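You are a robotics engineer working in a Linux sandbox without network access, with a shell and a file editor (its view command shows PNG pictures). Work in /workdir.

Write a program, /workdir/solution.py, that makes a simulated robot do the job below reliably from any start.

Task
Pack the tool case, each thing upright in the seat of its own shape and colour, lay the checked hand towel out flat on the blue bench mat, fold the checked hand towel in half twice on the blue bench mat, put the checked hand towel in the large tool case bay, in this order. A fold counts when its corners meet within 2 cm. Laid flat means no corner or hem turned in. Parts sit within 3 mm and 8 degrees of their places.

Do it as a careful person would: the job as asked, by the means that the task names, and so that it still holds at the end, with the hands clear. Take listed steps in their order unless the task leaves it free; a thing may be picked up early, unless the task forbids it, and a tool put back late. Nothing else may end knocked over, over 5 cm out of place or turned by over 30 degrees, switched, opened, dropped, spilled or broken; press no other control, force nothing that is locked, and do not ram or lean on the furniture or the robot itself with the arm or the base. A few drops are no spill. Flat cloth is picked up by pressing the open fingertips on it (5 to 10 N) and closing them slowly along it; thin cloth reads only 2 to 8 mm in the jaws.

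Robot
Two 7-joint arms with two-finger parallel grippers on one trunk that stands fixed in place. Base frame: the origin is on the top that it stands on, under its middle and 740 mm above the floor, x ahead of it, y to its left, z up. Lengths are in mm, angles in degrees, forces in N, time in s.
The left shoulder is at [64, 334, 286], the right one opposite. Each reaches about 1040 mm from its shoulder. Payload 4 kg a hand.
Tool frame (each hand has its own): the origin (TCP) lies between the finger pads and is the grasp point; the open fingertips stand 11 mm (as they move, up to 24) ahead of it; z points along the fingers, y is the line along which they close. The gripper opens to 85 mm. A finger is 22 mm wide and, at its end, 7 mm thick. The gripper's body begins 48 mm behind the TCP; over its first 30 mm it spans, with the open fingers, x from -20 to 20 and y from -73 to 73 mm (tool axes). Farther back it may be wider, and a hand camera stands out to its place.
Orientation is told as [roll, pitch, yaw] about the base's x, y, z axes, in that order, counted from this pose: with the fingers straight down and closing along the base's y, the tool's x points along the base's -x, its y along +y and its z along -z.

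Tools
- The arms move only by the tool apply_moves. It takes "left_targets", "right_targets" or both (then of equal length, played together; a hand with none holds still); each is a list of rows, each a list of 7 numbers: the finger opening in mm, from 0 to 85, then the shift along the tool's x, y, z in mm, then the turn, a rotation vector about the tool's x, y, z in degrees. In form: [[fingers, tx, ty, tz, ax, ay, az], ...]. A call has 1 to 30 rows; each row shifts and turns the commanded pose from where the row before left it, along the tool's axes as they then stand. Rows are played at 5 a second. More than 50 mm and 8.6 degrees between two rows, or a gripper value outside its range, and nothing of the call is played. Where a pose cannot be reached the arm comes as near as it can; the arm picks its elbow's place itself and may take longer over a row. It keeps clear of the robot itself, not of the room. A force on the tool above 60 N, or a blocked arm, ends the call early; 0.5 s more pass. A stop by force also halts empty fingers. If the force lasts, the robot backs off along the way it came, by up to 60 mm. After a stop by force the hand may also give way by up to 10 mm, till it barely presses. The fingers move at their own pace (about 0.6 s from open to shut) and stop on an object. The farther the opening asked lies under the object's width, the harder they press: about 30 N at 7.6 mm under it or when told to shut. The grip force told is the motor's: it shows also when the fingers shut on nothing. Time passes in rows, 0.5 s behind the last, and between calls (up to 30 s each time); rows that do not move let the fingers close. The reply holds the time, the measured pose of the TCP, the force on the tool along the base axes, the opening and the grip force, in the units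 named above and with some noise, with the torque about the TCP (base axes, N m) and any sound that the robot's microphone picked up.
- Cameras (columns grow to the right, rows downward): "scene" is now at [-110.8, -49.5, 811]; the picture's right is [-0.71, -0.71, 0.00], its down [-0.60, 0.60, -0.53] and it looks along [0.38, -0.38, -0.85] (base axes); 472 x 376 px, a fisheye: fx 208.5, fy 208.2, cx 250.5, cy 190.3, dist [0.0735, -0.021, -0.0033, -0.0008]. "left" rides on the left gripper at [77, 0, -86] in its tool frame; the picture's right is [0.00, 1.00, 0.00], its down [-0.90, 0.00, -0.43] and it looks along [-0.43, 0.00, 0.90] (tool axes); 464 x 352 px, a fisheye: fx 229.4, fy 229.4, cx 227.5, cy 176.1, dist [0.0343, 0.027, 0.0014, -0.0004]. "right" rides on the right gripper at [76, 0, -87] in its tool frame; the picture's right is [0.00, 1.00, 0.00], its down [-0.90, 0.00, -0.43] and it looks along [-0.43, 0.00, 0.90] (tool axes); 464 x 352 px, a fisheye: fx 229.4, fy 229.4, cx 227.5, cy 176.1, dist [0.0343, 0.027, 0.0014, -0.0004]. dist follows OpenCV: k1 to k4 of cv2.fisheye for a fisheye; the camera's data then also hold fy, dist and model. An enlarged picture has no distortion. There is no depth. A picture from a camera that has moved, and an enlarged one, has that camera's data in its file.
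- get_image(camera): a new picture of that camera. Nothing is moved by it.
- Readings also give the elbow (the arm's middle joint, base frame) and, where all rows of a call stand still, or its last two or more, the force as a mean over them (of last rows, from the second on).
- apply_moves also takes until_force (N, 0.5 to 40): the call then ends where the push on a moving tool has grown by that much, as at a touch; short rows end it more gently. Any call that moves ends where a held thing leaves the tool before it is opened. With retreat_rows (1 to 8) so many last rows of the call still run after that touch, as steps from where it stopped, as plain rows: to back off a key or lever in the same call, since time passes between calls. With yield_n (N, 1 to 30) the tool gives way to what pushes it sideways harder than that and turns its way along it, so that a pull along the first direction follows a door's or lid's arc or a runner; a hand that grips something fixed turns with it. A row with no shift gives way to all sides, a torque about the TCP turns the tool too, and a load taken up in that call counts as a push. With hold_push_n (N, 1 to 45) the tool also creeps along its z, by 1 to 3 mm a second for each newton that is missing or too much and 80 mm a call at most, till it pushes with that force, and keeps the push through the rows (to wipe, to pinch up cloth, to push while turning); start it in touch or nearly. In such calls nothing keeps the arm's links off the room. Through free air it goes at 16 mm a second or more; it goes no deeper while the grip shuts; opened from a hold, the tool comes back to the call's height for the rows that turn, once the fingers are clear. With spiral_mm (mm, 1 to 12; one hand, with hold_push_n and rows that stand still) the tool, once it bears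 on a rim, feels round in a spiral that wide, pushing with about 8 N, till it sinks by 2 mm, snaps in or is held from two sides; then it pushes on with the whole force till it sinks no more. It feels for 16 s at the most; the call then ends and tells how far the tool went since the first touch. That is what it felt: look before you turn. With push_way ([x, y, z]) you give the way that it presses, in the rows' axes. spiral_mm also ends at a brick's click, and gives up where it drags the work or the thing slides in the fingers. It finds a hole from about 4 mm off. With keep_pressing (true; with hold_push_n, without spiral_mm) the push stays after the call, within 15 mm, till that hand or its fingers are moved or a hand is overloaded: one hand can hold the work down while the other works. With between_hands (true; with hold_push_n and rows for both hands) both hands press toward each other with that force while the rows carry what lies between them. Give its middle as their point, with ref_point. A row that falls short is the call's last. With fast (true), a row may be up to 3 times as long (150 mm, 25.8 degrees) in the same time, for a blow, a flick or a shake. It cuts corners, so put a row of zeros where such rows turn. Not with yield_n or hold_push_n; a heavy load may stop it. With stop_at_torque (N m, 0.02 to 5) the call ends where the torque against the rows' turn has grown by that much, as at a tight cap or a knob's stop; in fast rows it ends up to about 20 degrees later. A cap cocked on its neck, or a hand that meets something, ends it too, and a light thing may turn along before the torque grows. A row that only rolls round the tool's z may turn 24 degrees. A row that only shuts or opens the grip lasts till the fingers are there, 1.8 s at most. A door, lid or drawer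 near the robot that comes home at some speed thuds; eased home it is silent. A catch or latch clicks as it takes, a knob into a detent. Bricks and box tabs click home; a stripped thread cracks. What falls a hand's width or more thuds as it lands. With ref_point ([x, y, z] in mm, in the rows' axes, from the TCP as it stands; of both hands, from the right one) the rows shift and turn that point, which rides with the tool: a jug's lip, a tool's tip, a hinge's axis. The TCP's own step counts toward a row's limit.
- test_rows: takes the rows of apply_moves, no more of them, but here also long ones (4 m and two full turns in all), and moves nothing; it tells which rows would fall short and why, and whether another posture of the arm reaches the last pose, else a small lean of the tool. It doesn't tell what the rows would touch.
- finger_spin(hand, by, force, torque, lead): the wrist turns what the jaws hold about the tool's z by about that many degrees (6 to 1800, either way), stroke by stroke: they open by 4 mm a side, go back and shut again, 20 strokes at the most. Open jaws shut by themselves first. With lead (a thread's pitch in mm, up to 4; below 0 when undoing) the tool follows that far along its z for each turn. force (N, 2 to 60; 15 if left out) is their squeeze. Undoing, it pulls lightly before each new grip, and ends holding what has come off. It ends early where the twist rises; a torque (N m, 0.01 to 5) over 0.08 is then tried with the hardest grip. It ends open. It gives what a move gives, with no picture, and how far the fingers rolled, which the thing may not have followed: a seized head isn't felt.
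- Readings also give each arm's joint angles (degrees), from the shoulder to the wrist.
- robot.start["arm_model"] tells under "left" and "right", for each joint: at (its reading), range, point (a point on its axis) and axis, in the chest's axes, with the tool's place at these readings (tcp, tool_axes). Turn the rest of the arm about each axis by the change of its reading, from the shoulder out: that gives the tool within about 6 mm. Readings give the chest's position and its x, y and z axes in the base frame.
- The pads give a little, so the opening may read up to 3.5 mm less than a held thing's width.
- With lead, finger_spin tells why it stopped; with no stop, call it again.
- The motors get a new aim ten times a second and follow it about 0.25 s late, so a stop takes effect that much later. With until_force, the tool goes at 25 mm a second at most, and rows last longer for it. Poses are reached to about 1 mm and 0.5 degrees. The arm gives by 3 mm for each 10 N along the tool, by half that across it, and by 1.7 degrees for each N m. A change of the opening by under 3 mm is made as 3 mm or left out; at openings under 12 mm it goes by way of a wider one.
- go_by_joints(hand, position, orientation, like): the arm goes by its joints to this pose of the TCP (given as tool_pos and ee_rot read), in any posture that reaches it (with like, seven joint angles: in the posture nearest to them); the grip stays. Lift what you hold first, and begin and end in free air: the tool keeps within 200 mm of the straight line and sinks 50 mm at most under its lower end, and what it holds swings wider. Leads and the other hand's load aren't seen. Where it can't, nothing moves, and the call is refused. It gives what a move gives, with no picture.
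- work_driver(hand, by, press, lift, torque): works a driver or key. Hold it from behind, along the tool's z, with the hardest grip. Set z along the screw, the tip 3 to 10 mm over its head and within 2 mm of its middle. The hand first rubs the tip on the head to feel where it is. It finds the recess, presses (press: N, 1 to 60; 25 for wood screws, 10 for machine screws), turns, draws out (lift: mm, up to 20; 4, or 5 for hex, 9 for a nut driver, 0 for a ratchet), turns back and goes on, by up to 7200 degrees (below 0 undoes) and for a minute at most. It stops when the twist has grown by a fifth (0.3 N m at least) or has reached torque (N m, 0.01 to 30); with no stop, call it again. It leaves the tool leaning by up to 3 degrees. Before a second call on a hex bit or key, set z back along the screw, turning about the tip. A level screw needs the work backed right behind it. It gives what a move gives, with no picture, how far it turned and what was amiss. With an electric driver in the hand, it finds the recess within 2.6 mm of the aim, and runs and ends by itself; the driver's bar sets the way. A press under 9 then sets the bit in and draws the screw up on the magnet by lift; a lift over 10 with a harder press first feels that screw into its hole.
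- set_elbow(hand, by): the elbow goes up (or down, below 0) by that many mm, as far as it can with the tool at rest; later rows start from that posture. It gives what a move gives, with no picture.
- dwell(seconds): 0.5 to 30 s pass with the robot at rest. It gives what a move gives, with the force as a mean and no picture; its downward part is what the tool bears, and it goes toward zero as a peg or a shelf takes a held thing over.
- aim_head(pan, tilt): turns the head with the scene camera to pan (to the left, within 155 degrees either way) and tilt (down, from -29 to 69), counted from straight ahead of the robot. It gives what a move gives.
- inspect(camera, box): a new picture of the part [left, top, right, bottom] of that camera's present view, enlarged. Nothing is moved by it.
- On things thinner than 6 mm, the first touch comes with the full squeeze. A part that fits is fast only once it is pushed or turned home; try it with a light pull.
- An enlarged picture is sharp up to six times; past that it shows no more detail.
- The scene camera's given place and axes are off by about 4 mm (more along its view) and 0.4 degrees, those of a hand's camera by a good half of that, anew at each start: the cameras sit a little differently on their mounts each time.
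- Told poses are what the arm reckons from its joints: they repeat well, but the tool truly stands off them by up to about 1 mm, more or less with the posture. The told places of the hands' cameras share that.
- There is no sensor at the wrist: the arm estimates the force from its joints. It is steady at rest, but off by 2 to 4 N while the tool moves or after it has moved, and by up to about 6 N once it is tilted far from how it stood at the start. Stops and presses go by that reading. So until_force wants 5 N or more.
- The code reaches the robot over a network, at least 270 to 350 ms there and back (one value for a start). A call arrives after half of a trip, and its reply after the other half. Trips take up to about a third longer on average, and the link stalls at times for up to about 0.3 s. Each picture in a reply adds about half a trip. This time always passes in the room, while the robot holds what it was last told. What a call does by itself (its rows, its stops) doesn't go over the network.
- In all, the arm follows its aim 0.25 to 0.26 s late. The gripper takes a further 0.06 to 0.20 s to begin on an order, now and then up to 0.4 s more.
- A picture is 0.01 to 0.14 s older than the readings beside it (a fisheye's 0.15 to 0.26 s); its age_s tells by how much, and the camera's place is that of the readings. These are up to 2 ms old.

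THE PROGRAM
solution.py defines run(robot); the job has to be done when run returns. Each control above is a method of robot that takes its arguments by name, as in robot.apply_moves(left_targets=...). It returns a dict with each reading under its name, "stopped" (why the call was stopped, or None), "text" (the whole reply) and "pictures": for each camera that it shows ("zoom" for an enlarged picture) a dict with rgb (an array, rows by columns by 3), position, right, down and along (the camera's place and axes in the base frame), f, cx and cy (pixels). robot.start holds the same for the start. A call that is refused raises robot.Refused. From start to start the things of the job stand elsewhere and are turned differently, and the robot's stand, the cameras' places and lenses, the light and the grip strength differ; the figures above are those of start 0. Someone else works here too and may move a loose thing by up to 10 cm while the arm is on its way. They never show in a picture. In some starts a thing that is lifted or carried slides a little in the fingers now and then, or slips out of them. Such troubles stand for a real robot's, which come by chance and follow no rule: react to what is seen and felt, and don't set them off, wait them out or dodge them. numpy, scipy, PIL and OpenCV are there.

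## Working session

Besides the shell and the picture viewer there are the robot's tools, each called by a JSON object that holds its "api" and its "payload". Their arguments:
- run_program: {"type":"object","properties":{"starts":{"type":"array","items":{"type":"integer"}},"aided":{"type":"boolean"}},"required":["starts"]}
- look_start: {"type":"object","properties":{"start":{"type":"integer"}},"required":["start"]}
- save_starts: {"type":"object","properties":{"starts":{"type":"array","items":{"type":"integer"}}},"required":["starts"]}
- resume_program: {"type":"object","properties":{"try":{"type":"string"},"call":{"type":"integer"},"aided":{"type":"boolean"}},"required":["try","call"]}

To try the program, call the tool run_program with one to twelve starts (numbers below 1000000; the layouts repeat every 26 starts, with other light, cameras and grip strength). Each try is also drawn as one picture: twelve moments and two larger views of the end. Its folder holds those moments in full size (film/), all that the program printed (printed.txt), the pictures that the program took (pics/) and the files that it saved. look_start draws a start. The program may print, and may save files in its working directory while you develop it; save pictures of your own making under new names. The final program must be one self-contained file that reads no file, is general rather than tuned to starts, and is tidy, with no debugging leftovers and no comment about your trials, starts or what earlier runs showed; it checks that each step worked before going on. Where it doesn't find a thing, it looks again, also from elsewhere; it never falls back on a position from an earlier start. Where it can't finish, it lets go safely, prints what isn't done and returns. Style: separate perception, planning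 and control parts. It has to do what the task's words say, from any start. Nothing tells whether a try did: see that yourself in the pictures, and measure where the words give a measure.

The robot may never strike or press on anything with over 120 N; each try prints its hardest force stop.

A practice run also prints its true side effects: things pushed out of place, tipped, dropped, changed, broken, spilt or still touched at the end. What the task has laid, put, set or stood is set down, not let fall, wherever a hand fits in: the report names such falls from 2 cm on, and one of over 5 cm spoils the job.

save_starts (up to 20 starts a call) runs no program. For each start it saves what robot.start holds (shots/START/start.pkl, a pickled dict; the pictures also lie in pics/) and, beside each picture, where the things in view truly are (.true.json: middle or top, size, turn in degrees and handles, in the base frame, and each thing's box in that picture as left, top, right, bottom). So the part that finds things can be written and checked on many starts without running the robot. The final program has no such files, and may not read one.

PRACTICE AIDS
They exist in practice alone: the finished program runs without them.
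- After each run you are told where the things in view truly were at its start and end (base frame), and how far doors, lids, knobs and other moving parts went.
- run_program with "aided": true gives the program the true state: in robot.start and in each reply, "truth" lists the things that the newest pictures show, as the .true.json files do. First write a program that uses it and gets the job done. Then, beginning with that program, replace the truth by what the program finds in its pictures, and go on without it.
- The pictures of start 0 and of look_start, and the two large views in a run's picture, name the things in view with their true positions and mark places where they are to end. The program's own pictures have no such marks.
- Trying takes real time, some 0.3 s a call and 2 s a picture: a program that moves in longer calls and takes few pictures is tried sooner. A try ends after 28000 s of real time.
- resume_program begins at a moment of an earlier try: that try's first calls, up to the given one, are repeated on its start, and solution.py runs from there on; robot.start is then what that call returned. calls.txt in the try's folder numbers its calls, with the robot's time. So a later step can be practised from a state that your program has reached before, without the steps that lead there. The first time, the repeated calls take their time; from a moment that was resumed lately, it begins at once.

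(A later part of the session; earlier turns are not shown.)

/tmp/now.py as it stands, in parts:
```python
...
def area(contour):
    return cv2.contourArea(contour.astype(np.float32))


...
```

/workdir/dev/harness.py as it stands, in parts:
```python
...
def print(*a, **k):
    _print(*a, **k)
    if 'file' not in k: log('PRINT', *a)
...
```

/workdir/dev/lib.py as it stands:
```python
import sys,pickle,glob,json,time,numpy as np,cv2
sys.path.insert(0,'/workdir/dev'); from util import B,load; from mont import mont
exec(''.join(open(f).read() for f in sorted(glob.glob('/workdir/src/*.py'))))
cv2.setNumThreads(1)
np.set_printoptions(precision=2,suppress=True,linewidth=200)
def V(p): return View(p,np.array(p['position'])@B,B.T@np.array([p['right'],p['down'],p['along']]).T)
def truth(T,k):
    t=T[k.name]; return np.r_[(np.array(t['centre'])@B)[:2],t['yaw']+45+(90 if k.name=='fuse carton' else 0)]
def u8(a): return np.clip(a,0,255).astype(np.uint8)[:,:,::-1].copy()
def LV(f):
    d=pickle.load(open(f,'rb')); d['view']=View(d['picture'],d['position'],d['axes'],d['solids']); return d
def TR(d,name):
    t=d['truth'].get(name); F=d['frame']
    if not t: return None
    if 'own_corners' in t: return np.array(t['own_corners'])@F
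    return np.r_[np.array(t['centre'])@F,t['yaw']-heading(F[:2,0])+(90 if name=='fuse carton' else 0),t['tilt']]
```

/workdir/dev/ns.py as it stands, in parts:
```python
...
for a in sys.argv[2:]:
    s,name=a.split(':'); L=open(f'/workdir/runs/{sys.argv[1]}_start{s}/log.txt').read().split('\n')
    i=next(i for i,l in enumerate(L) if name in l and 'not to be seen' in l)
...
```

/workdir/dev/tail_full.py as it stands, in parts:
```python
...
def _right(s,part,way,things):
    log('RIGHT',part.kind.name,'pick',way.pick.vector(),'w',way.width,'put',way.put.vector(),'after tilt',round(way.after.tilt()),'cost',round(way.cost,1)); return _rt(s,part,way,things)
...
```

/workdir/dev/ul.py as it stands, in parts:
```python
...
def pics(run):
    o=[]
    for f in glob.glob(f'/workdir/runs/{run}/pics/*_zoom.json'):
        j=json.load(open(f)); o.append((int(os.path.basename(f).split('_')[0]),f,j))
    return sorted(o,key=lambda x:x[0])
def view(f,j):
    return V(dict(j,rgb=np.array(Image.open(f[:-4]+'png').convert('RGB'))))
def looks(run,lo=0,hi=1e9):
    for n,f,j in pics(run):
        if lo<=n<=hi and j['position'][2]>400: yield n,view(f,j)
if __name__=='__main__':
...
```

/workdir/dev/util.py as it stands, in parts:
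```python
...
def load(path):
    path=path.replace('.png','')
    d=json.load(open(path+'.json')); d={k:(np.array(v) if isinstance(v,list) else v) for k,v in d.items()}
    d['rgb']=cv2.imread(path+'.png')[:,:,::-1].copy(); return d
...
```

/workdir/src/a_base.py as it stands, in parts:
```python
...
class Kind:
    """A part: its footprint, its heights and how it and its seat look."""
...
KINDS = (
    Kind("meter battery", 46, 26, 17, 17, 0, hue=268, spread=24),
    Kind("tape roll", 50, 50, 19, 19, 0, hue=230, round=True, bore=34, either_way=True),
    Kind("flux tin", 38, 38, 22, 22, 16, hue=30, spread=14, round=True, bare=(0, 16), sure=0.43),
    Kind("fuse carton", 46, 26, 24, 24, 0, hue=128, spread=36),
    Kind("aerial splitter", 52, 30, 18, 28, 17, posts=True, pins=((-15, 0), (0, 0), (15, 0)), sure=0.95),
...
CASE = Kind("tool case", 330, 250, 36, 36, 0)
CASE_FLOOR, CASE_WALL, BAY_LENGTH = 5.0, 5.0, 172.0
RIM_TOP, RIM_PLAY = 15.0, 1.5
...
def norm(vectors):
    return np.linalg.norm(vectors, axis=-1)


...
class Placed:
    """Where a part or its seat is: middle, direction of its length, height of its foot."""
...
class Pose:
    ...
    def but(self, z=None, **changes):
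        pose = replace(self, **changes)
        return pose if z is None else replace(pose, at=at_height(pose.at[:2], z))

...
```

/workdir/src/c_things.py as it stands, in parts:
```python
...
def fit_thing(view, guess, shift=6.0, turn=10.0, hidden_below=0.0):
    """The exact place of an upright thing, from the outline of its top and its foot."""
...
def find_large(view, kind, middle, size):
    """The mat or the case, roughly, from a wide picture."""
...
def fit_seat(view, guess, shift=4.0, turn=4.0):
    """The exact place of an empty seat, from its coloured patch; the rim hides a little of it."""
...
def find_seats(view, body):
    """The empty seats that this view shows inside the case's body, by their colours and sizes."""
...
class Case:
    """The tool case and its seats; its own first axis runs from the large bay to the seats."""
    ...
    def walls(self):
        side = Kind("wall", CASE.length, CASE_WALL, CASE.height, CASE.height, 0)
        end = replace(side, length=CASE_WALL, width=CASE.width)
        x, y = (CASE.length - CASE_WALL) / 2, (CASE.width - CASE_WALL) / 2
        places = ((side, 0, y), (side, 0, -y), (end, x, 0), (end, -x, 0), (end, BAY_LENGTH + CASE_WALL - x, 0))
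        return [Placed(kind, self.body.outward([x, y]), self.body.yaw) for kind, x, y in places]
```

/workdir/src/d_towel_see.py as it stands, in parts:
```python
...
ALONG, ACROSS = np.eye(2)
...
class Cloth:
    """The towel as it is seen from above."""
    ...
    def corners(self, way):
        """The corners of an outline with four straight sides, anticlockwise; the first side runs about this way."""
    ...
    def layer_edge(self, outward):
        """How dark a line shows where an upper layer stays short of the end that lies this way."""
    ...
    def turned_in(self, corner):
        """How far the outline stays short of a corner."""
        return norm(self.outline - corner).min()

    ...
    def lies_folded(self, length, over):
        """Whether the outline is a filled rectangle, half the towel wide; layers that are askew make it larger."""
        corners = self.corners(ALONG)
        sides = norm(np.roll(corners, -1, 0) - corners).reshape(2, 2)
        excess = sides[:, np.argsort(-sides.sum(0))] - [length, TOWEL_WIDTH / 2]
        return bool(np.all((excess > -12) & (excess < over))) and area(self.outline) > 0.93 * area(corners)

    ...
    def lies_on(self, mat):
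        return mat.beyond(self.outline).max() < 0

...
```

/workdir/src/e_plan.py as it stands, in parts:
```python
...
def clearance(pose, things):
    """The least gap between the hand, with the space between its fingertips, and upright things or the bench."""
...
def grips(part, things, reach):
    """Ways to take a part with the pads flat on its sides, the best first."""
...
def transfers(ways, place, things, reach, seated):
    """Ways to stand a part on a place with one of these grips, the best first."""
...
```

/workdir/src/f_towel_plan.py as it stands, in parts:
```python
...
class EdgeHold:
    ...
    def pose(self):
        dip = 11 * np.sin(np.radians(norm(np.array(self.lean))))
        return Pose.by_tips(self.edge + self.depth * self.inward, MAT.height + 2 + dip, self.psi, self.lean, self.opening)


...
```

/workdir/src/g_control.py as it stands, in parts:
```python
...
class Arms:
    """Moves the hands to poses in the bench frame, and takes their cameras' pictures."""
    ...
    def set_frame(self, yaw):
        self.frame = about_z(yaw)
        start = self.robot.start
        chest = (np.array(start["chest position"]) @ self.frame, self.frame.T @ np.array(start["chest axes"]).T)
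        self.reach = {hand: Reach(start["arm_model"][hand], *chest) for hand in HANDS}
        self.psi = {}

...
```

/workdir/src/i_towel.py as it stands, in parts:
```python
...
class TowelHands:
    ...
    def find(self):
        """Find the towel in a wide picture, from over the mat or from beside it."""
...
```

View /workdir/view/a.png

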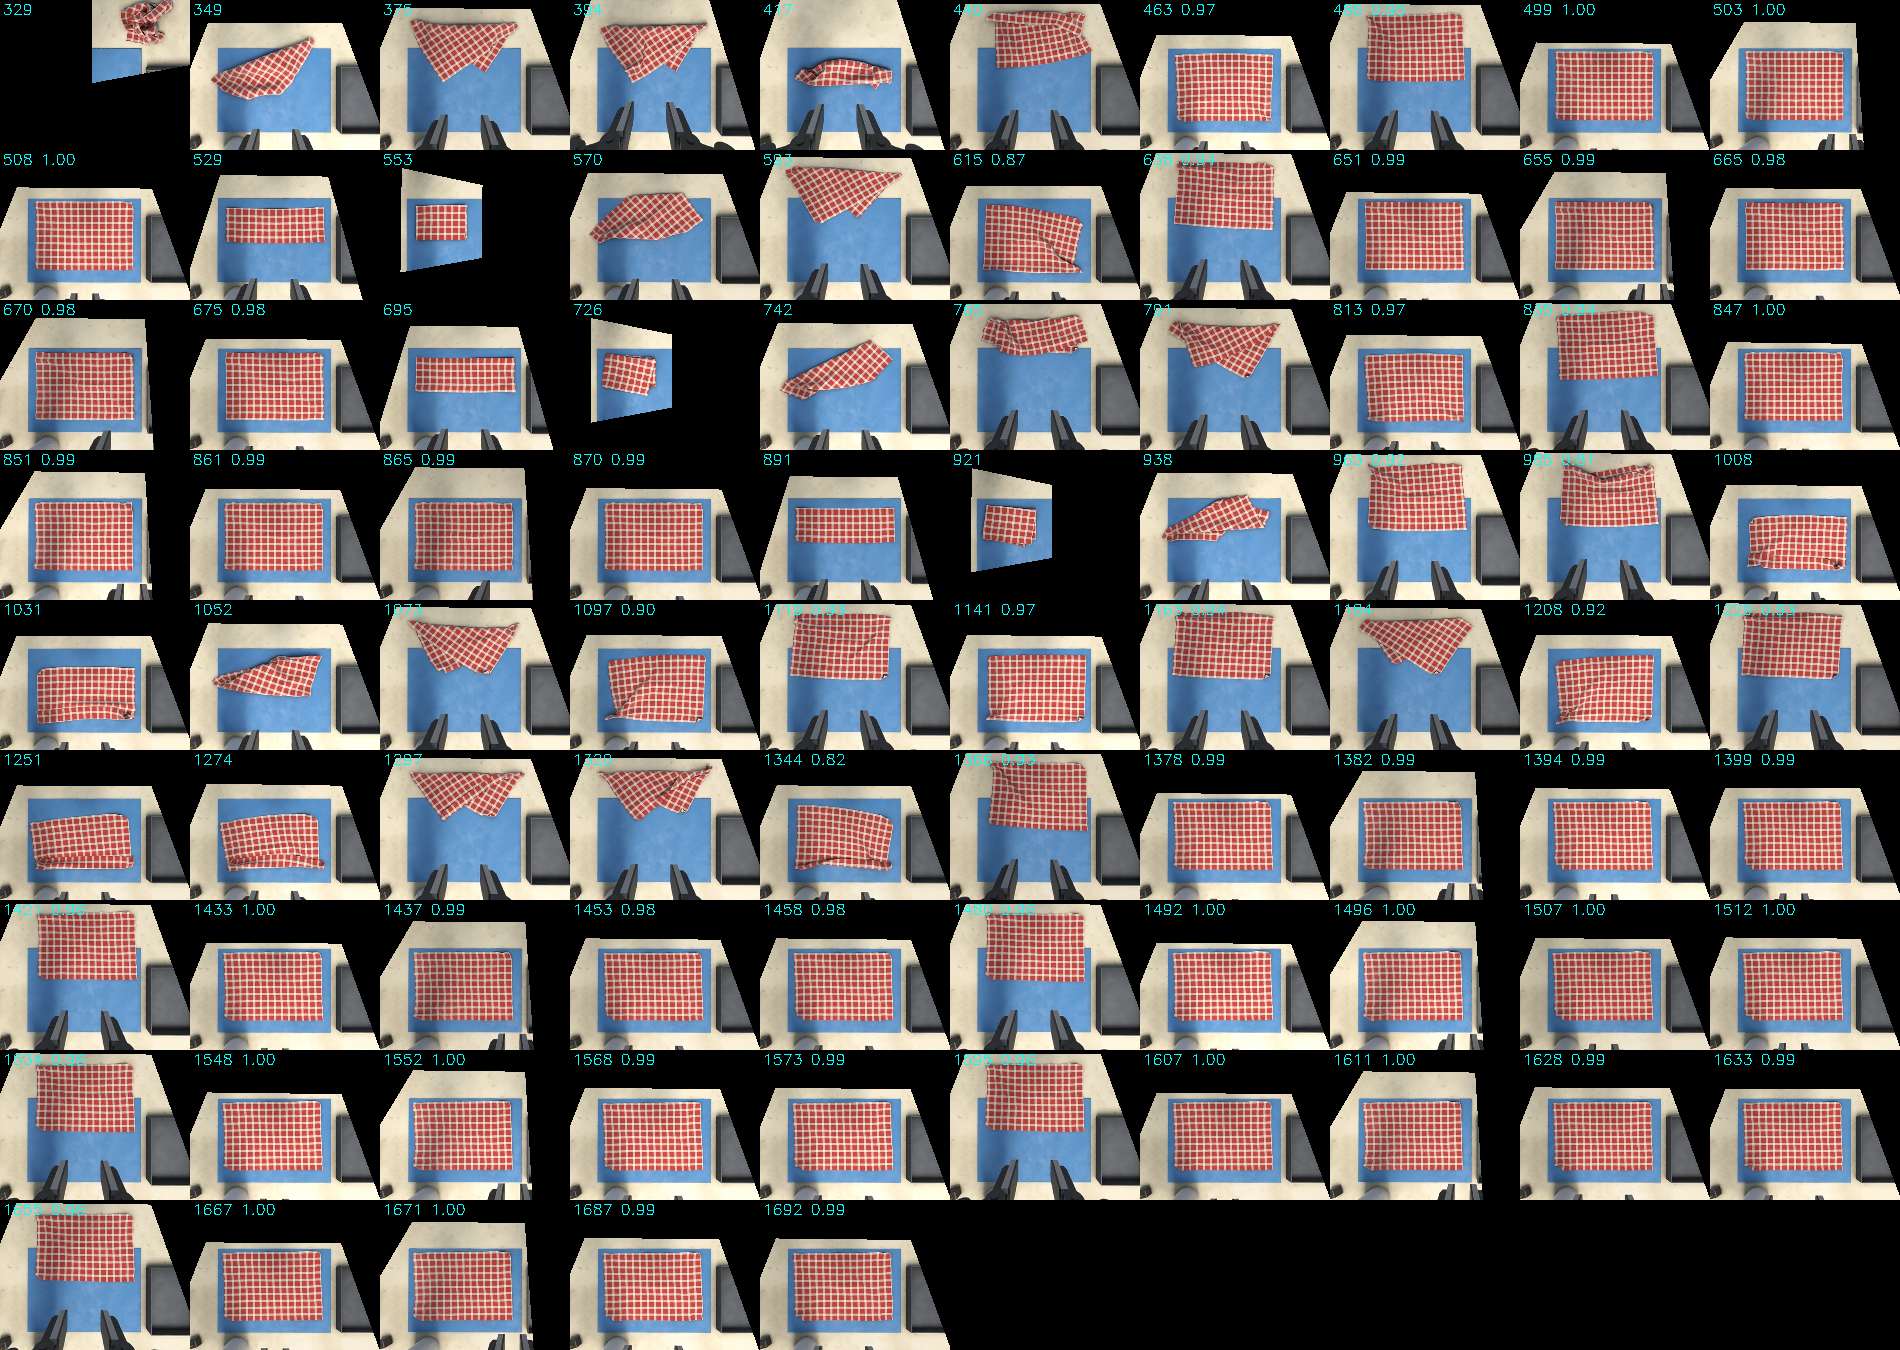

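```bash
cd /workdir/dev && cat > ul2.py <<'EOF'
from ul import *
# route of an unaided run
bay=Placed(Kind('b',172,240,0,0,0),np.array([765.,15.6]))
for s in sys.argv[2:]:
    o=[];last=-9
    for n,v in looks(f'{sys.argv[1]}_start{s}',230):
        c=Cloth.find(v,(470,110),760,mat)
        if c is None or c.spread<.1: c=Cloth.find(v,(765,15),400,mat)
        if c is None: continue
        if n-last<6: last=n; continue
        last=n
        try: q=c.corners(ALONG)
        except Exception: o.append('.'); continue
        sd=norm(np.roll(q,-1,0)-q).round().astype(int).tolist(); J=lambda x:str(x).replace(' ','')
        if c.spread>.95 and c.lies_on(mat): o.append(f" F@{n}{J([round(c.turned_in(x)) for x in q])}")
        elif .44<c.spread<.56 and c.lies_folded(393,25): o.append(f" S{J(sd)}")
        elif c.spread<.32 and area(c.outline)>.85*area(q) and max(sd)<260:
            inbay=c.middle[0]>650; c=Cloth.find(v,c.middle,400,mat)
            o.append(f" {'B' if inbay else 'P'}@{n}{J(sd)}e{100*c.layer_edge(-ACROSS if inbay else ALONG):.0f}")
        else: o.append('.')
    print(s,''.join(o),'\n')
EOF
python3 ul2.py 123 301 303 304 305 306 307 308 309 310 311 312
```

```text
301  B@237[125,224,109,206]e16.... F@354[5,2,4,9]. F@390[5,2,3,4] S[395,137,395,138] P@445[202,140,199,138]e5 B@464[133,189,129,188]e5 

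303  B@304[144,245,125,199]e25.... F@419[11,8,5,4].... F@514[2,1,5,3] F@535[5,4,5,4] S[396,137,393,135] P@589[200,140,199,134]e7 B@608[149,183,135,170]e8 

304  P@292[172,173,161,196]e14.... F@396[5,2,3,2] F@411[5,7,2,1] S[393,136,393,137] P@466[196,135,200,137]e5 B@485[145,185,130,160]e5 

305  B@251[131,224,142,190]e15 B@265[136,222,131,200]e14.. F@335[4,4,1,8] F@351[9,2,2,7] S[396,134,392,140] P@406[200,147,203,134]e6.. F@471[1,9,6,9] F@493[2,11,6,9]. F@537[3,5,4,4] S[396,138,395,138] P@591[201,141,201,136]e7 P@609[142,110,148,120]e9 P@627[151,177,144,140]e16.. F@692[2,13,6,6] F@710[4,9,5,4]. F@744[2,3,4,4] S[399,136,397,141] P@798[199,138,201,138]e6 B@816[138,174,134,175]e7 

306  P@246[120,223,157,208]e12 P@262[124,212,150,215]e11..... F@394[3,1,6,8]. F@430[5,2,1,13].. F@488[11,1,8,5]... F@570[7,4,6,7] F@585[4,4,5,9] S[396,138,389,135] P@639[204,137,200,137]e5.. F@693[7,2,9,7] S[397,136,389,135] P@753[199,177,209,131]e11.... F@852[5,8,3,5] F@867[10,8,3,5] F@882[12,6,3,6]. F@926[9,5,4,3] F@942[11,5,5,4] F@957[10,5,5,4] S[398,137,392,137] P@1010[206,138,199,136]e6..... F@1132[4,4,12,4] S[390,136,393,136] P@1185[206,141,197,130]e9 B@1203[134,192,128,196]e14........ F@1382[6,3,23,4].. F@1440[7,4,17,1]....... F@1612[2,5,5,13]. F@1647[3,5,7,12].. F@1706[5,2,7,12]..... F@1830[7,3,5,2] F@1846[13,3,4,2]. F@1896[10,3,6,4] F@1911[18,2,7,5].... F@2021[6,0,7,13]... F@2100[3,8,5,12] F@2114[3,11,6,11] S[396,135,389,138] P@2180[206,169,215,133]e14 P@2197[205,129,182,106]e7...... F@2341[5,7,3,1] F@2356[6,8,3,3] S[395,136,391,137] P@2409[196,140,200,134]e6 B@2427[142,189,130,177]e6 

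307  B@806[120,244,148,174]e14.... F@907[8,1,2,4] F@930[11,8,3,8]. F@965[4,1,6,2] F@985[9,1,6,2]. F@1030[7,3,9,3] F@1044[8,2,8,3]. F@1085[8,2,4,3] F@1099[8,2,4,4].. F@1161[7,2,6,5] F@1176[7,1,7,5].. F@1238[7,2,3,3] F@1252[7,1,3,3] F@1266[7,2,4,4].. F@1328[6,1,1,4] F@1343[7,5,2,4] S[395,140,395,136] P@1396[202,139,198,137]e7 B@1414[148,189,134,182]e7 

308  P@263[97,259,197,196]e21............. F@566[3,2,4,9] F@589[6,2,6,7] F@595[4,2,7,8] F@612[12,2,5,8]. F@655[6,4,4,5] F@666[6,4,4,6] S[396,137,390,133] P@725[210,139,201,129]e11 P@736[196,135,200,132]e13....... F@900[3,2,6,7] S[396,135,388,136] P@953[200,135,200,136]e4 B@972[138,187,131,189]e8 

309  P@240[145,177,123,227]e16..... F@368[8,3,1,1] F@382[7,5,2,1] F@392[10,6,2,1] S[397,136,394,139] P@436[199,138,199,137]e5 B@456[136,191,134,194]e6 

310  P@232[129,237,158,210]e17........ F@428[7,9,3,4]. F@464[2,2,4,2] S[396,136,387,137] P@518[204,138,197,135]e5.. F@582[2,8,3,6] F@597[6,7,2,7] S[393,137,390,137] P@651[199,139,199,137]e5 B@670[141,195,134,192]e8 

311  P@556[155,224,139,225]e11...... F@697[3,2,3,2] S[395,136,389,139] P@751[199,142,202,135]e6 B@770[147,193,139,190]e6 

312  B@293[166,231,151,183]e16..... F@416[6,3,4,3] S[395,135,393,139] P@471[200,137,199,137]e7 B@489[138,190,132,194]e7 
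```

```bash
cd /workdir/dev && cat > up.py <<'EOF'
from ul import *
run,lo,hi,cols,size,st=sys.argv[1],*map(int,sys.argv[2:7]); ims=[]
for n,f,j in [p for p in pics(run) if lo<=p[0]<=hi][::st]:
    im=cv2.resize(cv2.imread(f[:-4]+'png'),(size,size),interpolation=cv2.INTER_AREA); p=np.array(j['position'])@B
    cv2.putText(im,f'{n} {p[0]:.0f},{p[1]:.0f},{p[2]:.0f}',(2,12),0,.42,(0,0,255),1); ims.append(im)
while len(ims)%cols: ims.append(ims[0]*0)
cv2.imwrite('/workdir/view/a.png',np.vstack([np.hstack(ims[i:i+cols]) for i in range(0,len(ims),cols)]))
EOF
python3 up.py 123_start307 40 810 12 150 1; cat ../src/e_plan.py
```

```text
# =============================================================================
# Planning: reach, room for the fingers, and grips on the parts
# =============================================================================

class Reach:
    """A quick guess of what an arm reaches, from its shoulder, its links and its wrist."""

    def __init__(self, model, chest_position, chest_axes):
        points = np.array(model["point"], float)
        self.shoulder = chest_position + chest_axes @ np.r_[points[0, :2], points[1, 2]]
        self.hand_length = norm(np.array(model["tcp"]) - points[5])
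        upper, fore = norm(points[3] - points[1]), norm(points[5] - points[3])
        self.longest = upper + fore
        self.shortest = np.sqrt(upper ** 2 + fore ** 2 + 2 * upper * fore * unit(model["range"][3][1])[0])

    def wrist(self, pose):
        return pose.backed(self.hand_length).at - self.shoulder

    def spare(self, pose):
        """How far the wrist stays from the nearest and farthest that it can be."""
        distance = norm(self.wrist(pose))
        return min(distance - self.shortest, self.longest - distance)

    def winding(self, pose):
        """The last joint's angle, about; it stops short of half a turn either way."""
        return pose.psi - 180 - heading(self.wrist(pose))

    def unwound(self, pose):
        return pose.but(psi=pose.psi - 360 * np.round(self.winding(pose) / 360))

    def eased(self, pose, spare=25.0):
        """The pose with as little more lean as brings it well into reach."""
        outward = unit(heading(pose.at[:2] - self.shoulder[:2]))
        far = norm(self.wrist(pose)) > (self.shortest + self.longest) / 2
        for lean in np.arange(0.0, 50.0, 2.0):
            eased = pose.but(lean=pose.lean + outward * (lean if far else -lean))
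            if self.spare(eased) >= spare:
                break
        return eased


@lru_cache(maxsize=64)
def hand_solids(opening):
    """Points round each pad, each finger's links, the gripper's body and the camera, in the tool's axes."""
    def finger(side, rises):
        return np.array([(x * (11 if rise < 35 else 20), side * (opening / 2 + out), tip_reach(opening) - rise)
                         for rise in rises for x in (-1, 0, 1) for out in (0, np.interp(rise, (15, 48), (7.5, 31)))])

    def across(*places):
        return np.array([(x, y, z) for x, z in places for y in (-35, 0, 35)], float)

    return ([finger(side, rises) for side in (-1, 1) for rises in ((0, 8, 15), (15, 23, 31, 40, 48, 62))]
            + [across((-20, -48), (20, -48), (-38, -80), (38, -80)), across((60, -70), (92, -80))])


def clearance(pose, things):
    """The least gap between the hand, with the space between its fingertips, and upright things or the bench."""
    jaws = at_height(np.outer(np.linspace(-0.5, 0.5, 20), [0, pose.grip]), tip_reach(pose.grip))
    local = np.vstack([*hand_solids(pose.grip), jaws])
    points = pose.at + local @ pose.axes().T
    least = points[local[:, 2] < -20, 2].min() - MAT.height - 5
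    for thing in things:
        beside, above = thing.beyond(points[:, :2]), points[:, 2] - thing.foot - thing.kind.height
        least = min(least, np.maximum(beside, above).min())
    return least


@dataclass(eq=False)
class Grip:
    """A way to take a part: the hand's pose at it, open, and the part's width between the fingers."""
    part: Placed
    pose: Pose
    width: float
    cost: float = 0.0

    def holding(self):
        return self.pose.but(grip=self.width - 10.0)

    def at(self, place, turn):
        """The holding pose that stands the part on a place, turned by that much."""
        return self.holding().carried(at_height(self.part.at, self.part.foot),
                                      at_height(place.at, place.foot), turn)

    def moved_to(self, part):
        turn = 0.0 if part.kind.round else wrap(part.yaw - self.part.yaw, 180)
        return replace(self, part=part, pose=self.at(part, turn).but(grip=self.pose.grip))


@dataclass(eq=False)
class Transfer:
    """A grip, and the place and turn with which the part is set down."""
    grip: Grip
    place: Placed
    turn: float
    cost: float
    seated: bool

    def pose(self):
        return self.grip.at(self.place, self.turn)


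def tight(gap, wanted):
    return max(0.0, wanted - gap) / wanted


def arm_cost(reach, pose):
    """What speaks against a pose; infinite where the arm would not get there."""
    spare, winding = min(reach.spare(pose), reach.spare(pose.shifted(z=50))), abs(reach.winding(pose))
    if spare < 5 or winding > 168:
        return np.inf
    return 3 * tight(spare, 35) ** 2 + 2 * ramp(winding, 120, 168) + winding / 400


def grips(part, things, reach):
    """Ways to take a part with the pads flat on its sides, the best first."""
    kind = part.kind
    if kind.round:
        sides = [(psi, kind.width) for psi in np.arange(0.0, 360.0, 15.0)]
    else:
        sides = [(part.yaw + quarter * 90, kind.length if quarter % 2 else kind.width) for quarter in range(4)]
    found = []
    for psi, width in sides:
        if width > 70:
            continue
        tip_height = np.clip(kind.body - 10, 8.5, 11.5)
        for lean in (0, -10, 10, -20, 20, -32, 32, -45, -55):
            upright = Pose(np.zeros(3), psi, lean * unit(psi))
            fingers, dip = upright.axes()[:, 2], 11 * abs(unit(lean)[1])
            tip = at_height(part.at + 8 * fingers[:2], part.foot + tip_height + dip * (1 - ramp(abs(lean), 0, 150)))
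            pose = reach.unwound(upright.but(at=tip - tip_reach(width) * fingers))
            cost = arm_cost(reach, pose) + (lean / 30) ** 2 + 0.3 * (width > kind.width)
            if cost == np.inf:
                continue
            for play in (7.0, 5.0, 3.5):
                pose = pose.but(grip=min(85.0, width + 2 * play))
                gap = clearance(pose, things)
                if gap >= play:
                    break
            if gap >= 1.0:
                found.append(Grip(part, pose, width, cost + 5 * tight(min(gap, play), 6) ** 2))
    return sorted(found, key=lambda grip: grip.cost)


def transfers(ways, place, things, reach, seated):
    """Ways to stand a part on a place with one of these grips, the best first."""
    found = []
    for grip in ways[:24]:
        part = grip.part
        turns = np.arange(-180.0, 181.0, 15.0) if part.kind.round else \
            wrap(place.yaw - part.yaw, 180) + np.array([-180.0, 0.0, 180.0])
        rated = [(arm_cost(reach, grip.at(place, turn)) + abs(turn) / 300, turn) for turn in turns]
        for cost, turn in sorted(pair for pair in rated if pair[0] < np.inf)[:8]:
            gap = clearance(grip.at(place, turn).but(grip=grip.width + 6), things)
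            if gap >= 1.0:
                found.append(Transfer(grip, place, turn, grip.cost + cost + 4 * tight(gap, 6) ** 2, seated))
    return sorted(found, key=lambda transfer: transfer.cost)


def carry_path(transfer, things):
    """From the lift to a hover from which the camera looks straight down on the place, past the part."""
    grip, part, place = transfer.grip, transfer.grip.part, transfer.place
    ahead = unit(transfer.pose().psi) * (part.kind.length / 2 + 36)
    shares = np.linspace(0, 1, 3 + int(abs(transfer.turn) / 25))
    line = part.at + np.outer(np.linspace(0, 1, 30), place.at + ahead - part.at)
    below = [thing.foot + thing.kind.height for thing in things
             if thing.beyond(line).min() < part.kind.length / 2 + 40]
    height = max(below + [MAT.height + 10]) + 9
    return [grip.at(Placed(part.kind, part.at + share * (place.at + ahead - part.at), foot=height),
                    share * transfer.turn) for share in shares]


def over(start, end, height=100.0):
    """A path that keeps the fingers above the things on the bench."""
    path = [start.but(z=height)] if start.at[2] < height - 25 else []
    return path + ([end.but(z=height), end] if end.at[2] < height - 25 else [end])
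```

View /workdir/view/a.png

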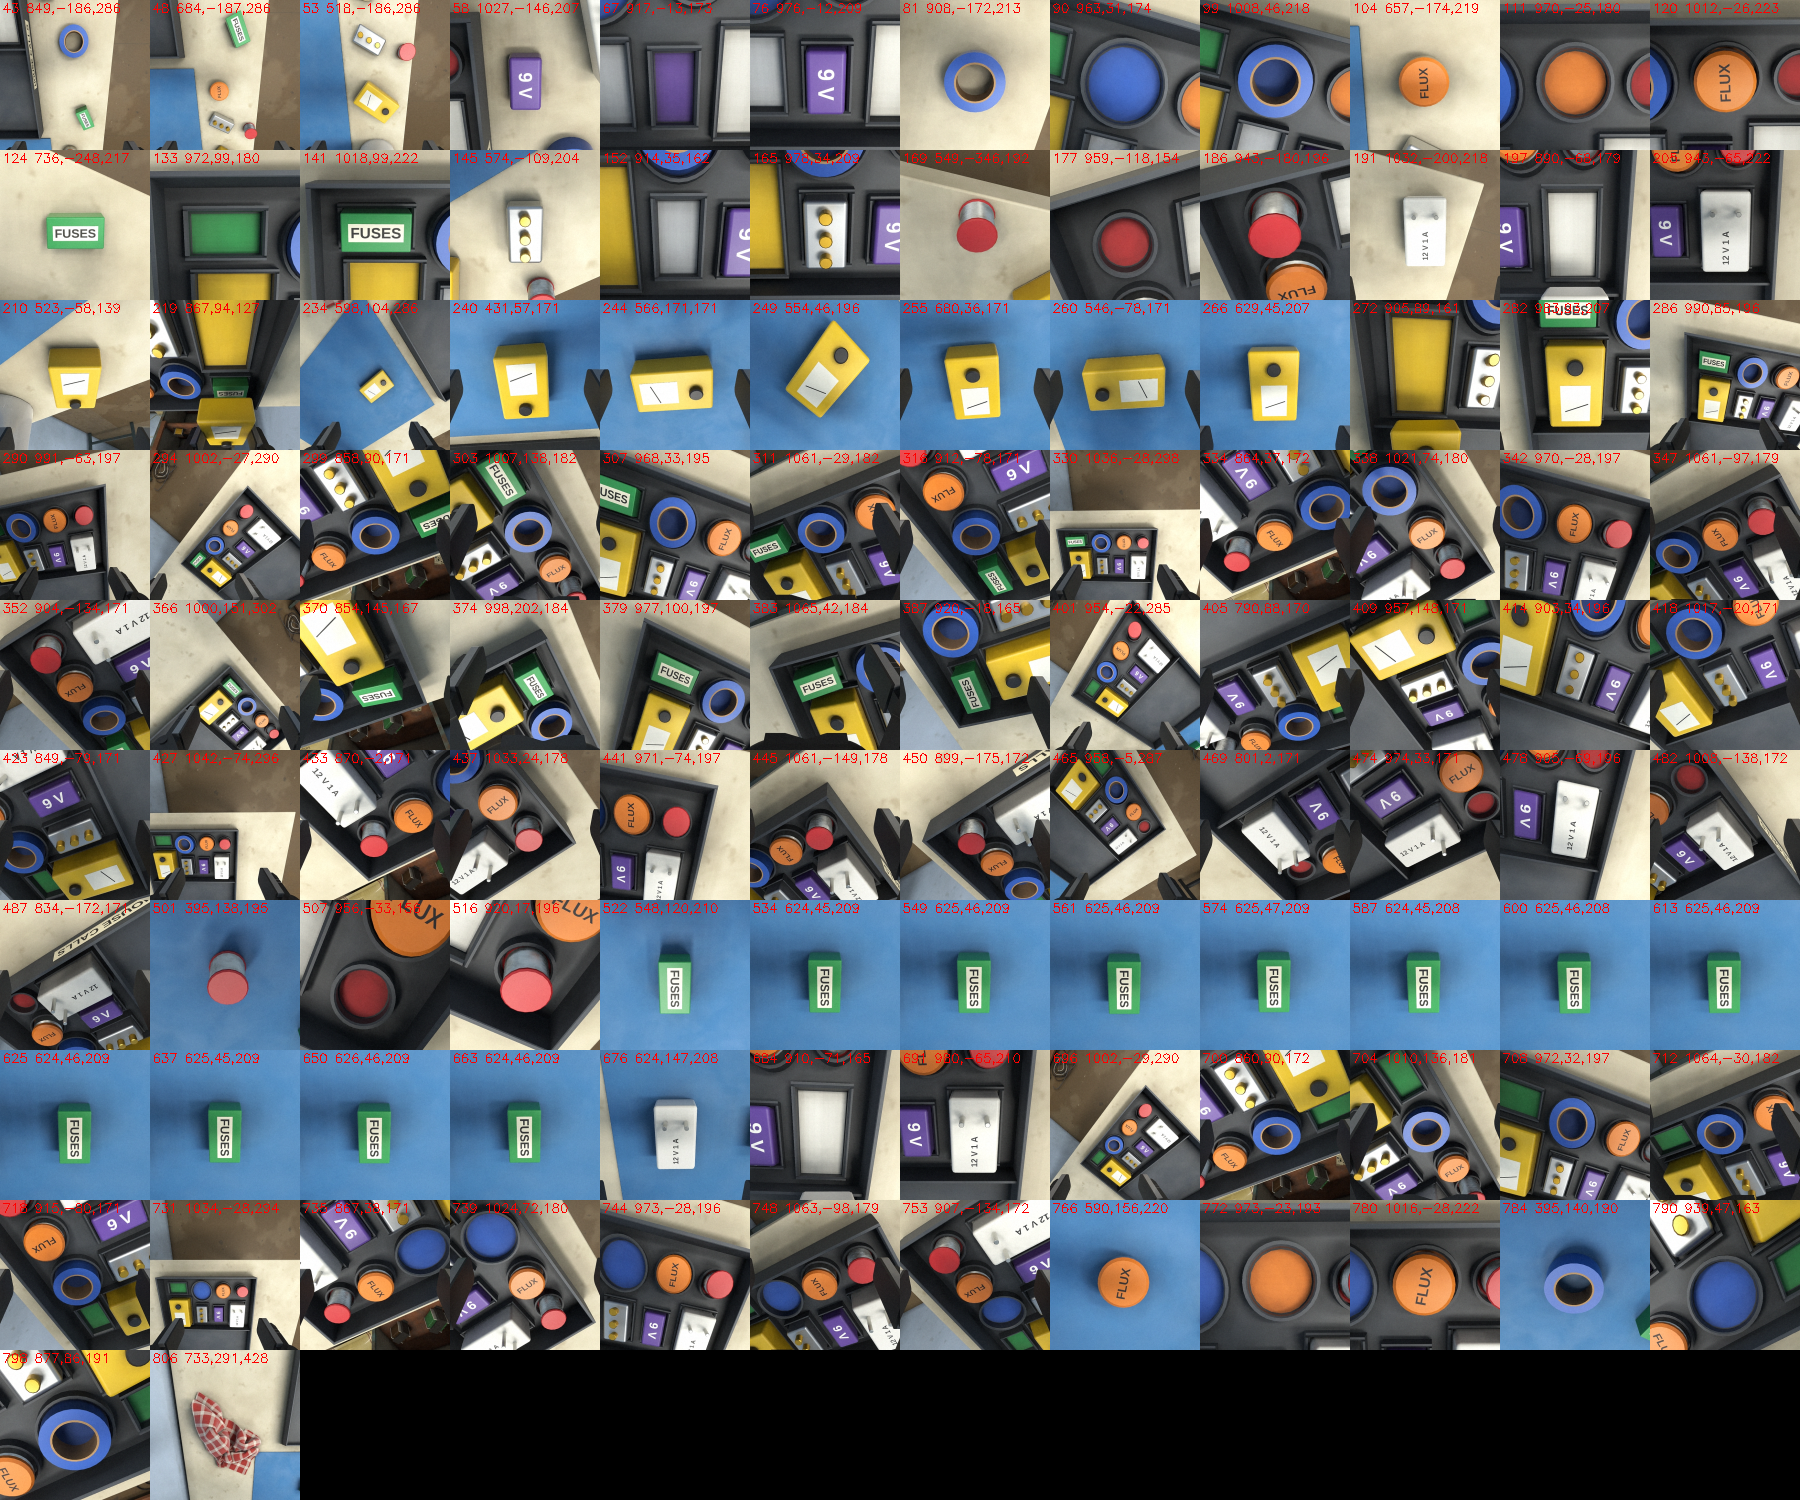

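```bash
cd /workdir && grep -n "def \|^class " src/c_things.py; sed -n '/^def fit_seat/,/^def mount_error/p' src/c_things.py; sed -n '/^class Case/,$p' src/c_things.py; sed -n '/^def sits_in/,/^$/p' src/c_things.py
```

```text
7:def gold(plan):
11:def likeness(plan, kind):
28:def edge_channels(plan, kind):
33:def matches(plan, inside, kind, count, edges=None):
41:    def swept(image, kernel):
65:def fit_outline(coarse, fine, guess, edge_points, shift, turn):
72:        def score(poses):
81:def fit_thing(view, guess, shift=6.0, turn=10.0, hidden_below=0.0):
88:    def edge_points(ring, ways):
99:def colour_score(view, part):
113:def find_part(view, kind, middle, size, foot_at, ruled_out=lambda part: False):
136:def sits_in(view, seat):
142:def find_large(view, kind, middle, size):
153:def fit_seat(view, guess, shift=4.0, turn=4.0):
157:    def edge_points(ring, ways):
171:def shows_seat(view, seat):
175:def find_seats(view, body):
193:def mount_error(sights):
200:    def middles(error):
209:    def misfit(error):
217:class Case:
220:    def __init__(self, body, seats):
226:    def seat(self, kind):
230:    def follow(self, seen):
239:    def bay(self):
243:    def floors(self):
249:    def walls(self):
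def fit_seat(view, guess, shift=4.0, turn=4.0):
    """The exact place of an empty seat, from its coloured patch; the rim hides a little of it."""
    plan = Plan(view, guess.at, guess.kind.length * 1.2 + 2 * shift + 20, CASE_FLOOR, 0.5)

    def edge_points(ring, ways):
        patch, rim = ring + 0.4 * ways, plan.where(ring + RIM_PLAY * ways, RIM_TOP)
        hidden = np.sum((rim - patch) * ways, -1, keepdims=True) < 0
        return (np.where(hidden, rim, patch),)

    shade, beyond = np.log(plan.rgb + 12), guess.beyond(plan.grid)
    floor = np.median(shade[(beyond > 3) & (beyond < 10)], 0)
    contrast = np.median(shade[beyond < -4], 0) - floor
    way = contrast - (0 if guess.kind.hue is None else 0.8 * contrast.mean())
    patch = (shade - floor) @ way / max(contrast @ way, 0.1)
    coarse, fine = Edges(plan, 3 * ramp(patch, 0.3, 0.9), max(1.0, shift / 3)), Edges(plan, 2 * patch, 0.7)
    return replace(fit_outline(coarse, fine, guess, edge_points, shift, turn), foot=CASE_FLOOR)


def shows_seat(view, seat):
    return view.shows(at_height(seat.outward(outline(seat.kind, 24)[0]), CASE_FLOOR)).all()


def find_seats(view, body):
    """The empty seats that this view shows inside the case's body, by their colours and sizes."""
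    plan = Plan(view, body.at, CASE.length + 90, CASE_FLOOR, 2.0)
    light, free = brightness(plan.rgb), body.beyond(plan.grid) < 5
    if not np.any(free & plan.seen):
        return {}
    lifted = light - np.median(light[free & plan.seen])
    pale = ramp(lifted, 0.35, 0.6) * ramp(saturation(plan.rgb), 0.35, 0.25)
    seats = {}
    for kind in sorted(KINDS, key=lambda kind: (kind.hue is None, -kind.length)):
        colour = pale if kind.hue is None else hue_likeness(plan.rgb, kind.hue, max(16, kind.spread), 0.3)
        for rough in matches(plan, free * colour, kind, 1):
            if rough.score > 0.6 and shows_seat(view, rough):
                seats[kind] = fit_seat(view, rough, 4.0, 8.0)
                free &= seats[kind].beyond(plan.grid) > 2
    return seats


def mount_error(sights):
class Case:
    """The tool case and its seats; its own first axis runs from the large bay to the seats."""

    def __init__(self, body, seats):
        toward_seats = body.inward(np.mean([seat.at for seat in seats.values()], 0))[0]
        self.body = replace(body, yaw=wrap(body.yaw + (180 if toward_seats < 0 else 0)))
        self.layout = {kind: (self.body.inward(seat.at), 90 * round((seat.yaw - body.yaw) / 90))
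                       for kind, seat in seats.items()}

    def seat(self, kind):
        at, yaw = self.layout[kind]
        return Placed(kind, self.body.outward(at), self.body.yaw + yaw, CASE_FLOOR)

    def follow(self, seen):
        """Take the case to be where these seats, or the parts in them, are seen."""
        known, found = (np.array([place.at for place in places]) for places in
                        ([self.seat(place.kind) for place in seen], seen))
        a, b = known - known.mean(0), found - found.mean(0)
        turn = heading(np.array([np.sum(a * b) + 2000, np.sum(a[:, 0] * b[:, 1] - a[:, 1] * b[:, 0])]))
        at = found.mean(0) + turned(self.body.at - known.mean(0), turn)
        self.body = replace(self.body, at=at, yaw=self.body.yaw + turn)

    def bay(self):
        kind = Kind("bay", BAY_LENGTH, CASE.width - 2 * CASE_WALL, 0, 0, 0)
        return Placed(kind, self.body.outward([CASE_WALL + (BAY_LENGTH - CASE.length) / 2, 0]), self.body.yaw)

    def floors(self):
        """The case's floor, and the seats' rims as one slab."""
        rims = Kind("rims", CASE.length - BAY_LENGTH - 2 * CASE_WALL, CASE.width, RIM_TOP, RIM_TOP, 0)
        return [replace(self.body, kind=replace(CASE, height=CASE_FLOOR), foot=0.0),
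                Placed(rims, self.body.outward([(CASE.length - rims.length) / 2, 0]), self.body.yaw)]

    def walls(self):
        side = Kind("wall", CASE.length, CASE_WALL, CASE.height, CASE.height, 0)
        end = replace(side, length=CASE_WALL, width=CASE.width)
        x, y = (CASE.length - CASE_WALL) / 2, (CASE.width - CASE_WALL) / 2
        places = ((side, 0, y), (side, 0, -y), (end, x, 0), (end, -x, 0), (end, BAY_LENGTH + CASE_WALL - x, 0))
        return [Placed(kind, self.body.outward([x, y]), self.body.yaw) for kind, x, y in places]
def sits_in(view, seat):
    """Whether a seat's part is seen to stand in it."""
    seen = fit_thing(view, seat, 8.0, 10.0, RIM_TOP)
    return seen.score >= 0.3 and norm(seen.at - seat.at) <= 3.5 and abs(seen.yaw - seat.yaw) <= 6
```

```bash
cd /workdir/dev && cat > z7.py <<'EOF'
from ul import *
P={n:view(f,j) for n,f,j in pics('123_start307') if n<300}
T={'solder reel':(631,-739),'signal finder':(705,-576),'flux tin':(664.5,-705),'aerial splitter':(659.5,-614.5),'fuse carton':(757.5,-619.5),'tape roll':(705,-661),'meter battery':(624.5,-646.5),'power adaptor':(589,-684)}
S_={k:Placed(k,(np.r_[T[k.name],0]@B)[:2],90. if k.name=='fuse carton' else 0.,CASE_FLOOR) for k in KINDS}
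K={k.name.split()[1]:k for k in KINDS}
for n,k in ((67,'battery'),(90,'roll'),(111,'tin'),(133,'carton'),(152,'splitter'),(177,'reel'),(197,'adaptor'),(219,'finder'),(272,'finder')):
    s=fit_seat(P[n],S_[K[k]],6.,4.); print(n,k,s.at-S_[K[k]].at,round(s.yaw,1),round(s.score,2))
for n in (286,290):
    print(n,[(k.name.split()[1],(t.at-S_[k].at).round(1).tolist(),round(t.yaw),round(t.score,2)) for k in KINDS for t in [fit_thing(P[n],S_[k],8.,10.,RIM_TOP)]])
for f in sorted(glob.glob('/workdir/runs/123_start307/pics/2[0-4]*_right.json')):
    j=json.load(open(f)); j=dict(j,rgb=np.array(Image.open(f[:-4]+'png').convert('RGB'))); v=V(j)
    b=find_large(v,CASE,(840,15),700); b=fit_thing(v,b,15.,4.); print(f[-14:],b.at,b.yaw,b.score,[(k.name,s.at-S_[k].at,s.score) for k,s in find_seats(v,b).items()])
EOF
python3 z7.py
```

```text
67 battery [-0.68  2.21] 0.6 0.57
90 roll [-1.01  2.39] 0.0 0.56
111 tin [-0.38  2.32] 0.0 0.55
133 carton [-0.54  1.98] 90.4 0.55
152 splitter [-0.69  2.01] 0.5 0.6
177 reel [1.86 1.52] 0.0 0.56
197 adaptor [-0.1   2.22] 0.6 0.56
219 finder [2.9  2.04] 0.5 0.36
272 finder [-0.47  2.68] 0.5 0.56
286 [('battery', [1.6, 2.2], 0, 0.46), ('roll', [0.5, 2.4], 0, 0.53), ('tin', [0.8, 0.9], 0, 0.59), ('carton', [-0.3, 1.2], 90, 0.63), ('splitter', [-2.0, 1.4], 0, 0.74), ('reel', [-15.6, -15.6], 0, 0.0), ('finder', [1.0, 1.2], 1, 0.67), ('adaptor', [1.8, 0.4], -2, 0.5)]
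290 [('battery', [0.4, 2.2], 0, 0.5), ('roll', [-1.2, 5.9], 0, 0.54), ('tin', [-0.2, 2.8], 0, 0.71), ('carton', [-11.1, -7.1], 93, 0.16), ('splitter', [-3.3, 3.0], 0, 0.66), ('reel', [1.0, 2.1], 0, 0.7), ('finder', [-0.1, 0.1], 1, 0.37), ('adaptor', [1.0, 1.5], 0, 0.85)]
228_right.json [842.74  17.66] 0.48000000000000026 0.7868384887652455 [('signal finder', array([0.46, 3.3 ]), 0.3198063470655246), ('meter battery', array([7.05, 0.01]), 0.40219733713648725), ('power adaptor', array([19.62, -7.67]), 0.27643665763696)]
```

```bash
cd /workdir/dev && cat > z8.py <<'EOF'
from ul import *
T={'solder reel':(631,-739),'signal finder':(705,-576),'flux tin':(664.5,-705),'aerial splitter':(659.5,-614.5),'fuse carton':(757.5,-619.5),'tape roll':(705,-661),'meter battery':(624.5,-646.5),'power adaptor':(589,-684)}
S_={k:Placed(k,(np.r_[T[k.name],0]@B)[:2],90. if k.name=='fuse carton' else 0.,CASE_FLOOR) for k in KINDS}
case=Case(Placed(CASE,np.array([840.,15.6])),S_)
s0=pickle.load(open('/workdir/shots/0/start.pkl','rb'))
class R: start=s0
A=Arms(R); A.set_frame(-45.); reach=A.reach['right']
for k in KINDS:
    things=[s for o,s in S_.items() if o is not k]+case.walls(); part=Placed(k,np.array([545.,44.]),0.,3.)
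    ways=grips(part,things,reach); t=transfers(ways,S_[k],things,reach,True); r=transfers(ways,Placed(k,np.array([445.,44.]),0.,3.),things,reach,False)
    print(k.name,S_[k].at,len(t),[(round(x.cost,1),x.grip.width,round(clearance(x.pose().but(grip=x.grip.width+6),things),1)) for x in t[:3]],round(r[0].cost+3,1))
EOF
python3 z8.py
```

```text
meter battery [898.73 -15.56] 23 [(np.float64(1.9), 46, np.float64(2.5)), (np.float64(2.0), 46, np.float64(2.5)), (np.float64(2.1), 46, np.float64(2.5))] 3.2
tape roll [965.91  31.11] 32 [(np.float64(0.3), 50, np.float64(5.3)), (np.float64(0.3), 50, np.float64(5.3)), (np.float64(0.4), 50, np.float64(5.3))] 3.0
flux tin [968.38 -28.64] 102 [(np.float64(0.6), 38, np.float64(4.2)), (np.float64(0.6), 38, np.float64(4.2)), (np.float64(0.7), 38, np.float64(4.2))] 3.0
fuse carton [973.69  97.58] 6 [(np.float64(1.7), 46, np.float64(4.0)), (np.float64(2.6), 46, np.float64(2.6)), (np.float64(2.6), 46, np.float64(4.0))] 3.2
aerial splitter [900.85  31.82] 39 [(np.float64(1.8), 30, np.float64(2.2)), (np.float64(1.9), 30, np.float64(2.2)), (np.float64(2.2), 30, np.float64(2.2))] 3.2
solder reel [968.74 -76.37] 89 [(np.float64(0.9), 28, np.float64(3.5)), (np.float64(0.9), 28, np.float64(3.5)), (np.float64(1.0), 28, np.float64(3.5))] 3.0
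signal finder [905.8   91.22] 16 [(np.float64(0.4), 52, np.float64(4.7)), (np.float64(0.7), 52, np.float64(4.2)), (np.float64(1.8), 52, np.float64(2.7))] 3.2
power adaptor [900.15 -67.18] 13 [(np.float64(0.4), 40, np.float64(4.3)), (np.float64(0.7), 40, np.float64(3.9)), (np.float64(0.8), 40, np.float64(3.9))] 3.2
```

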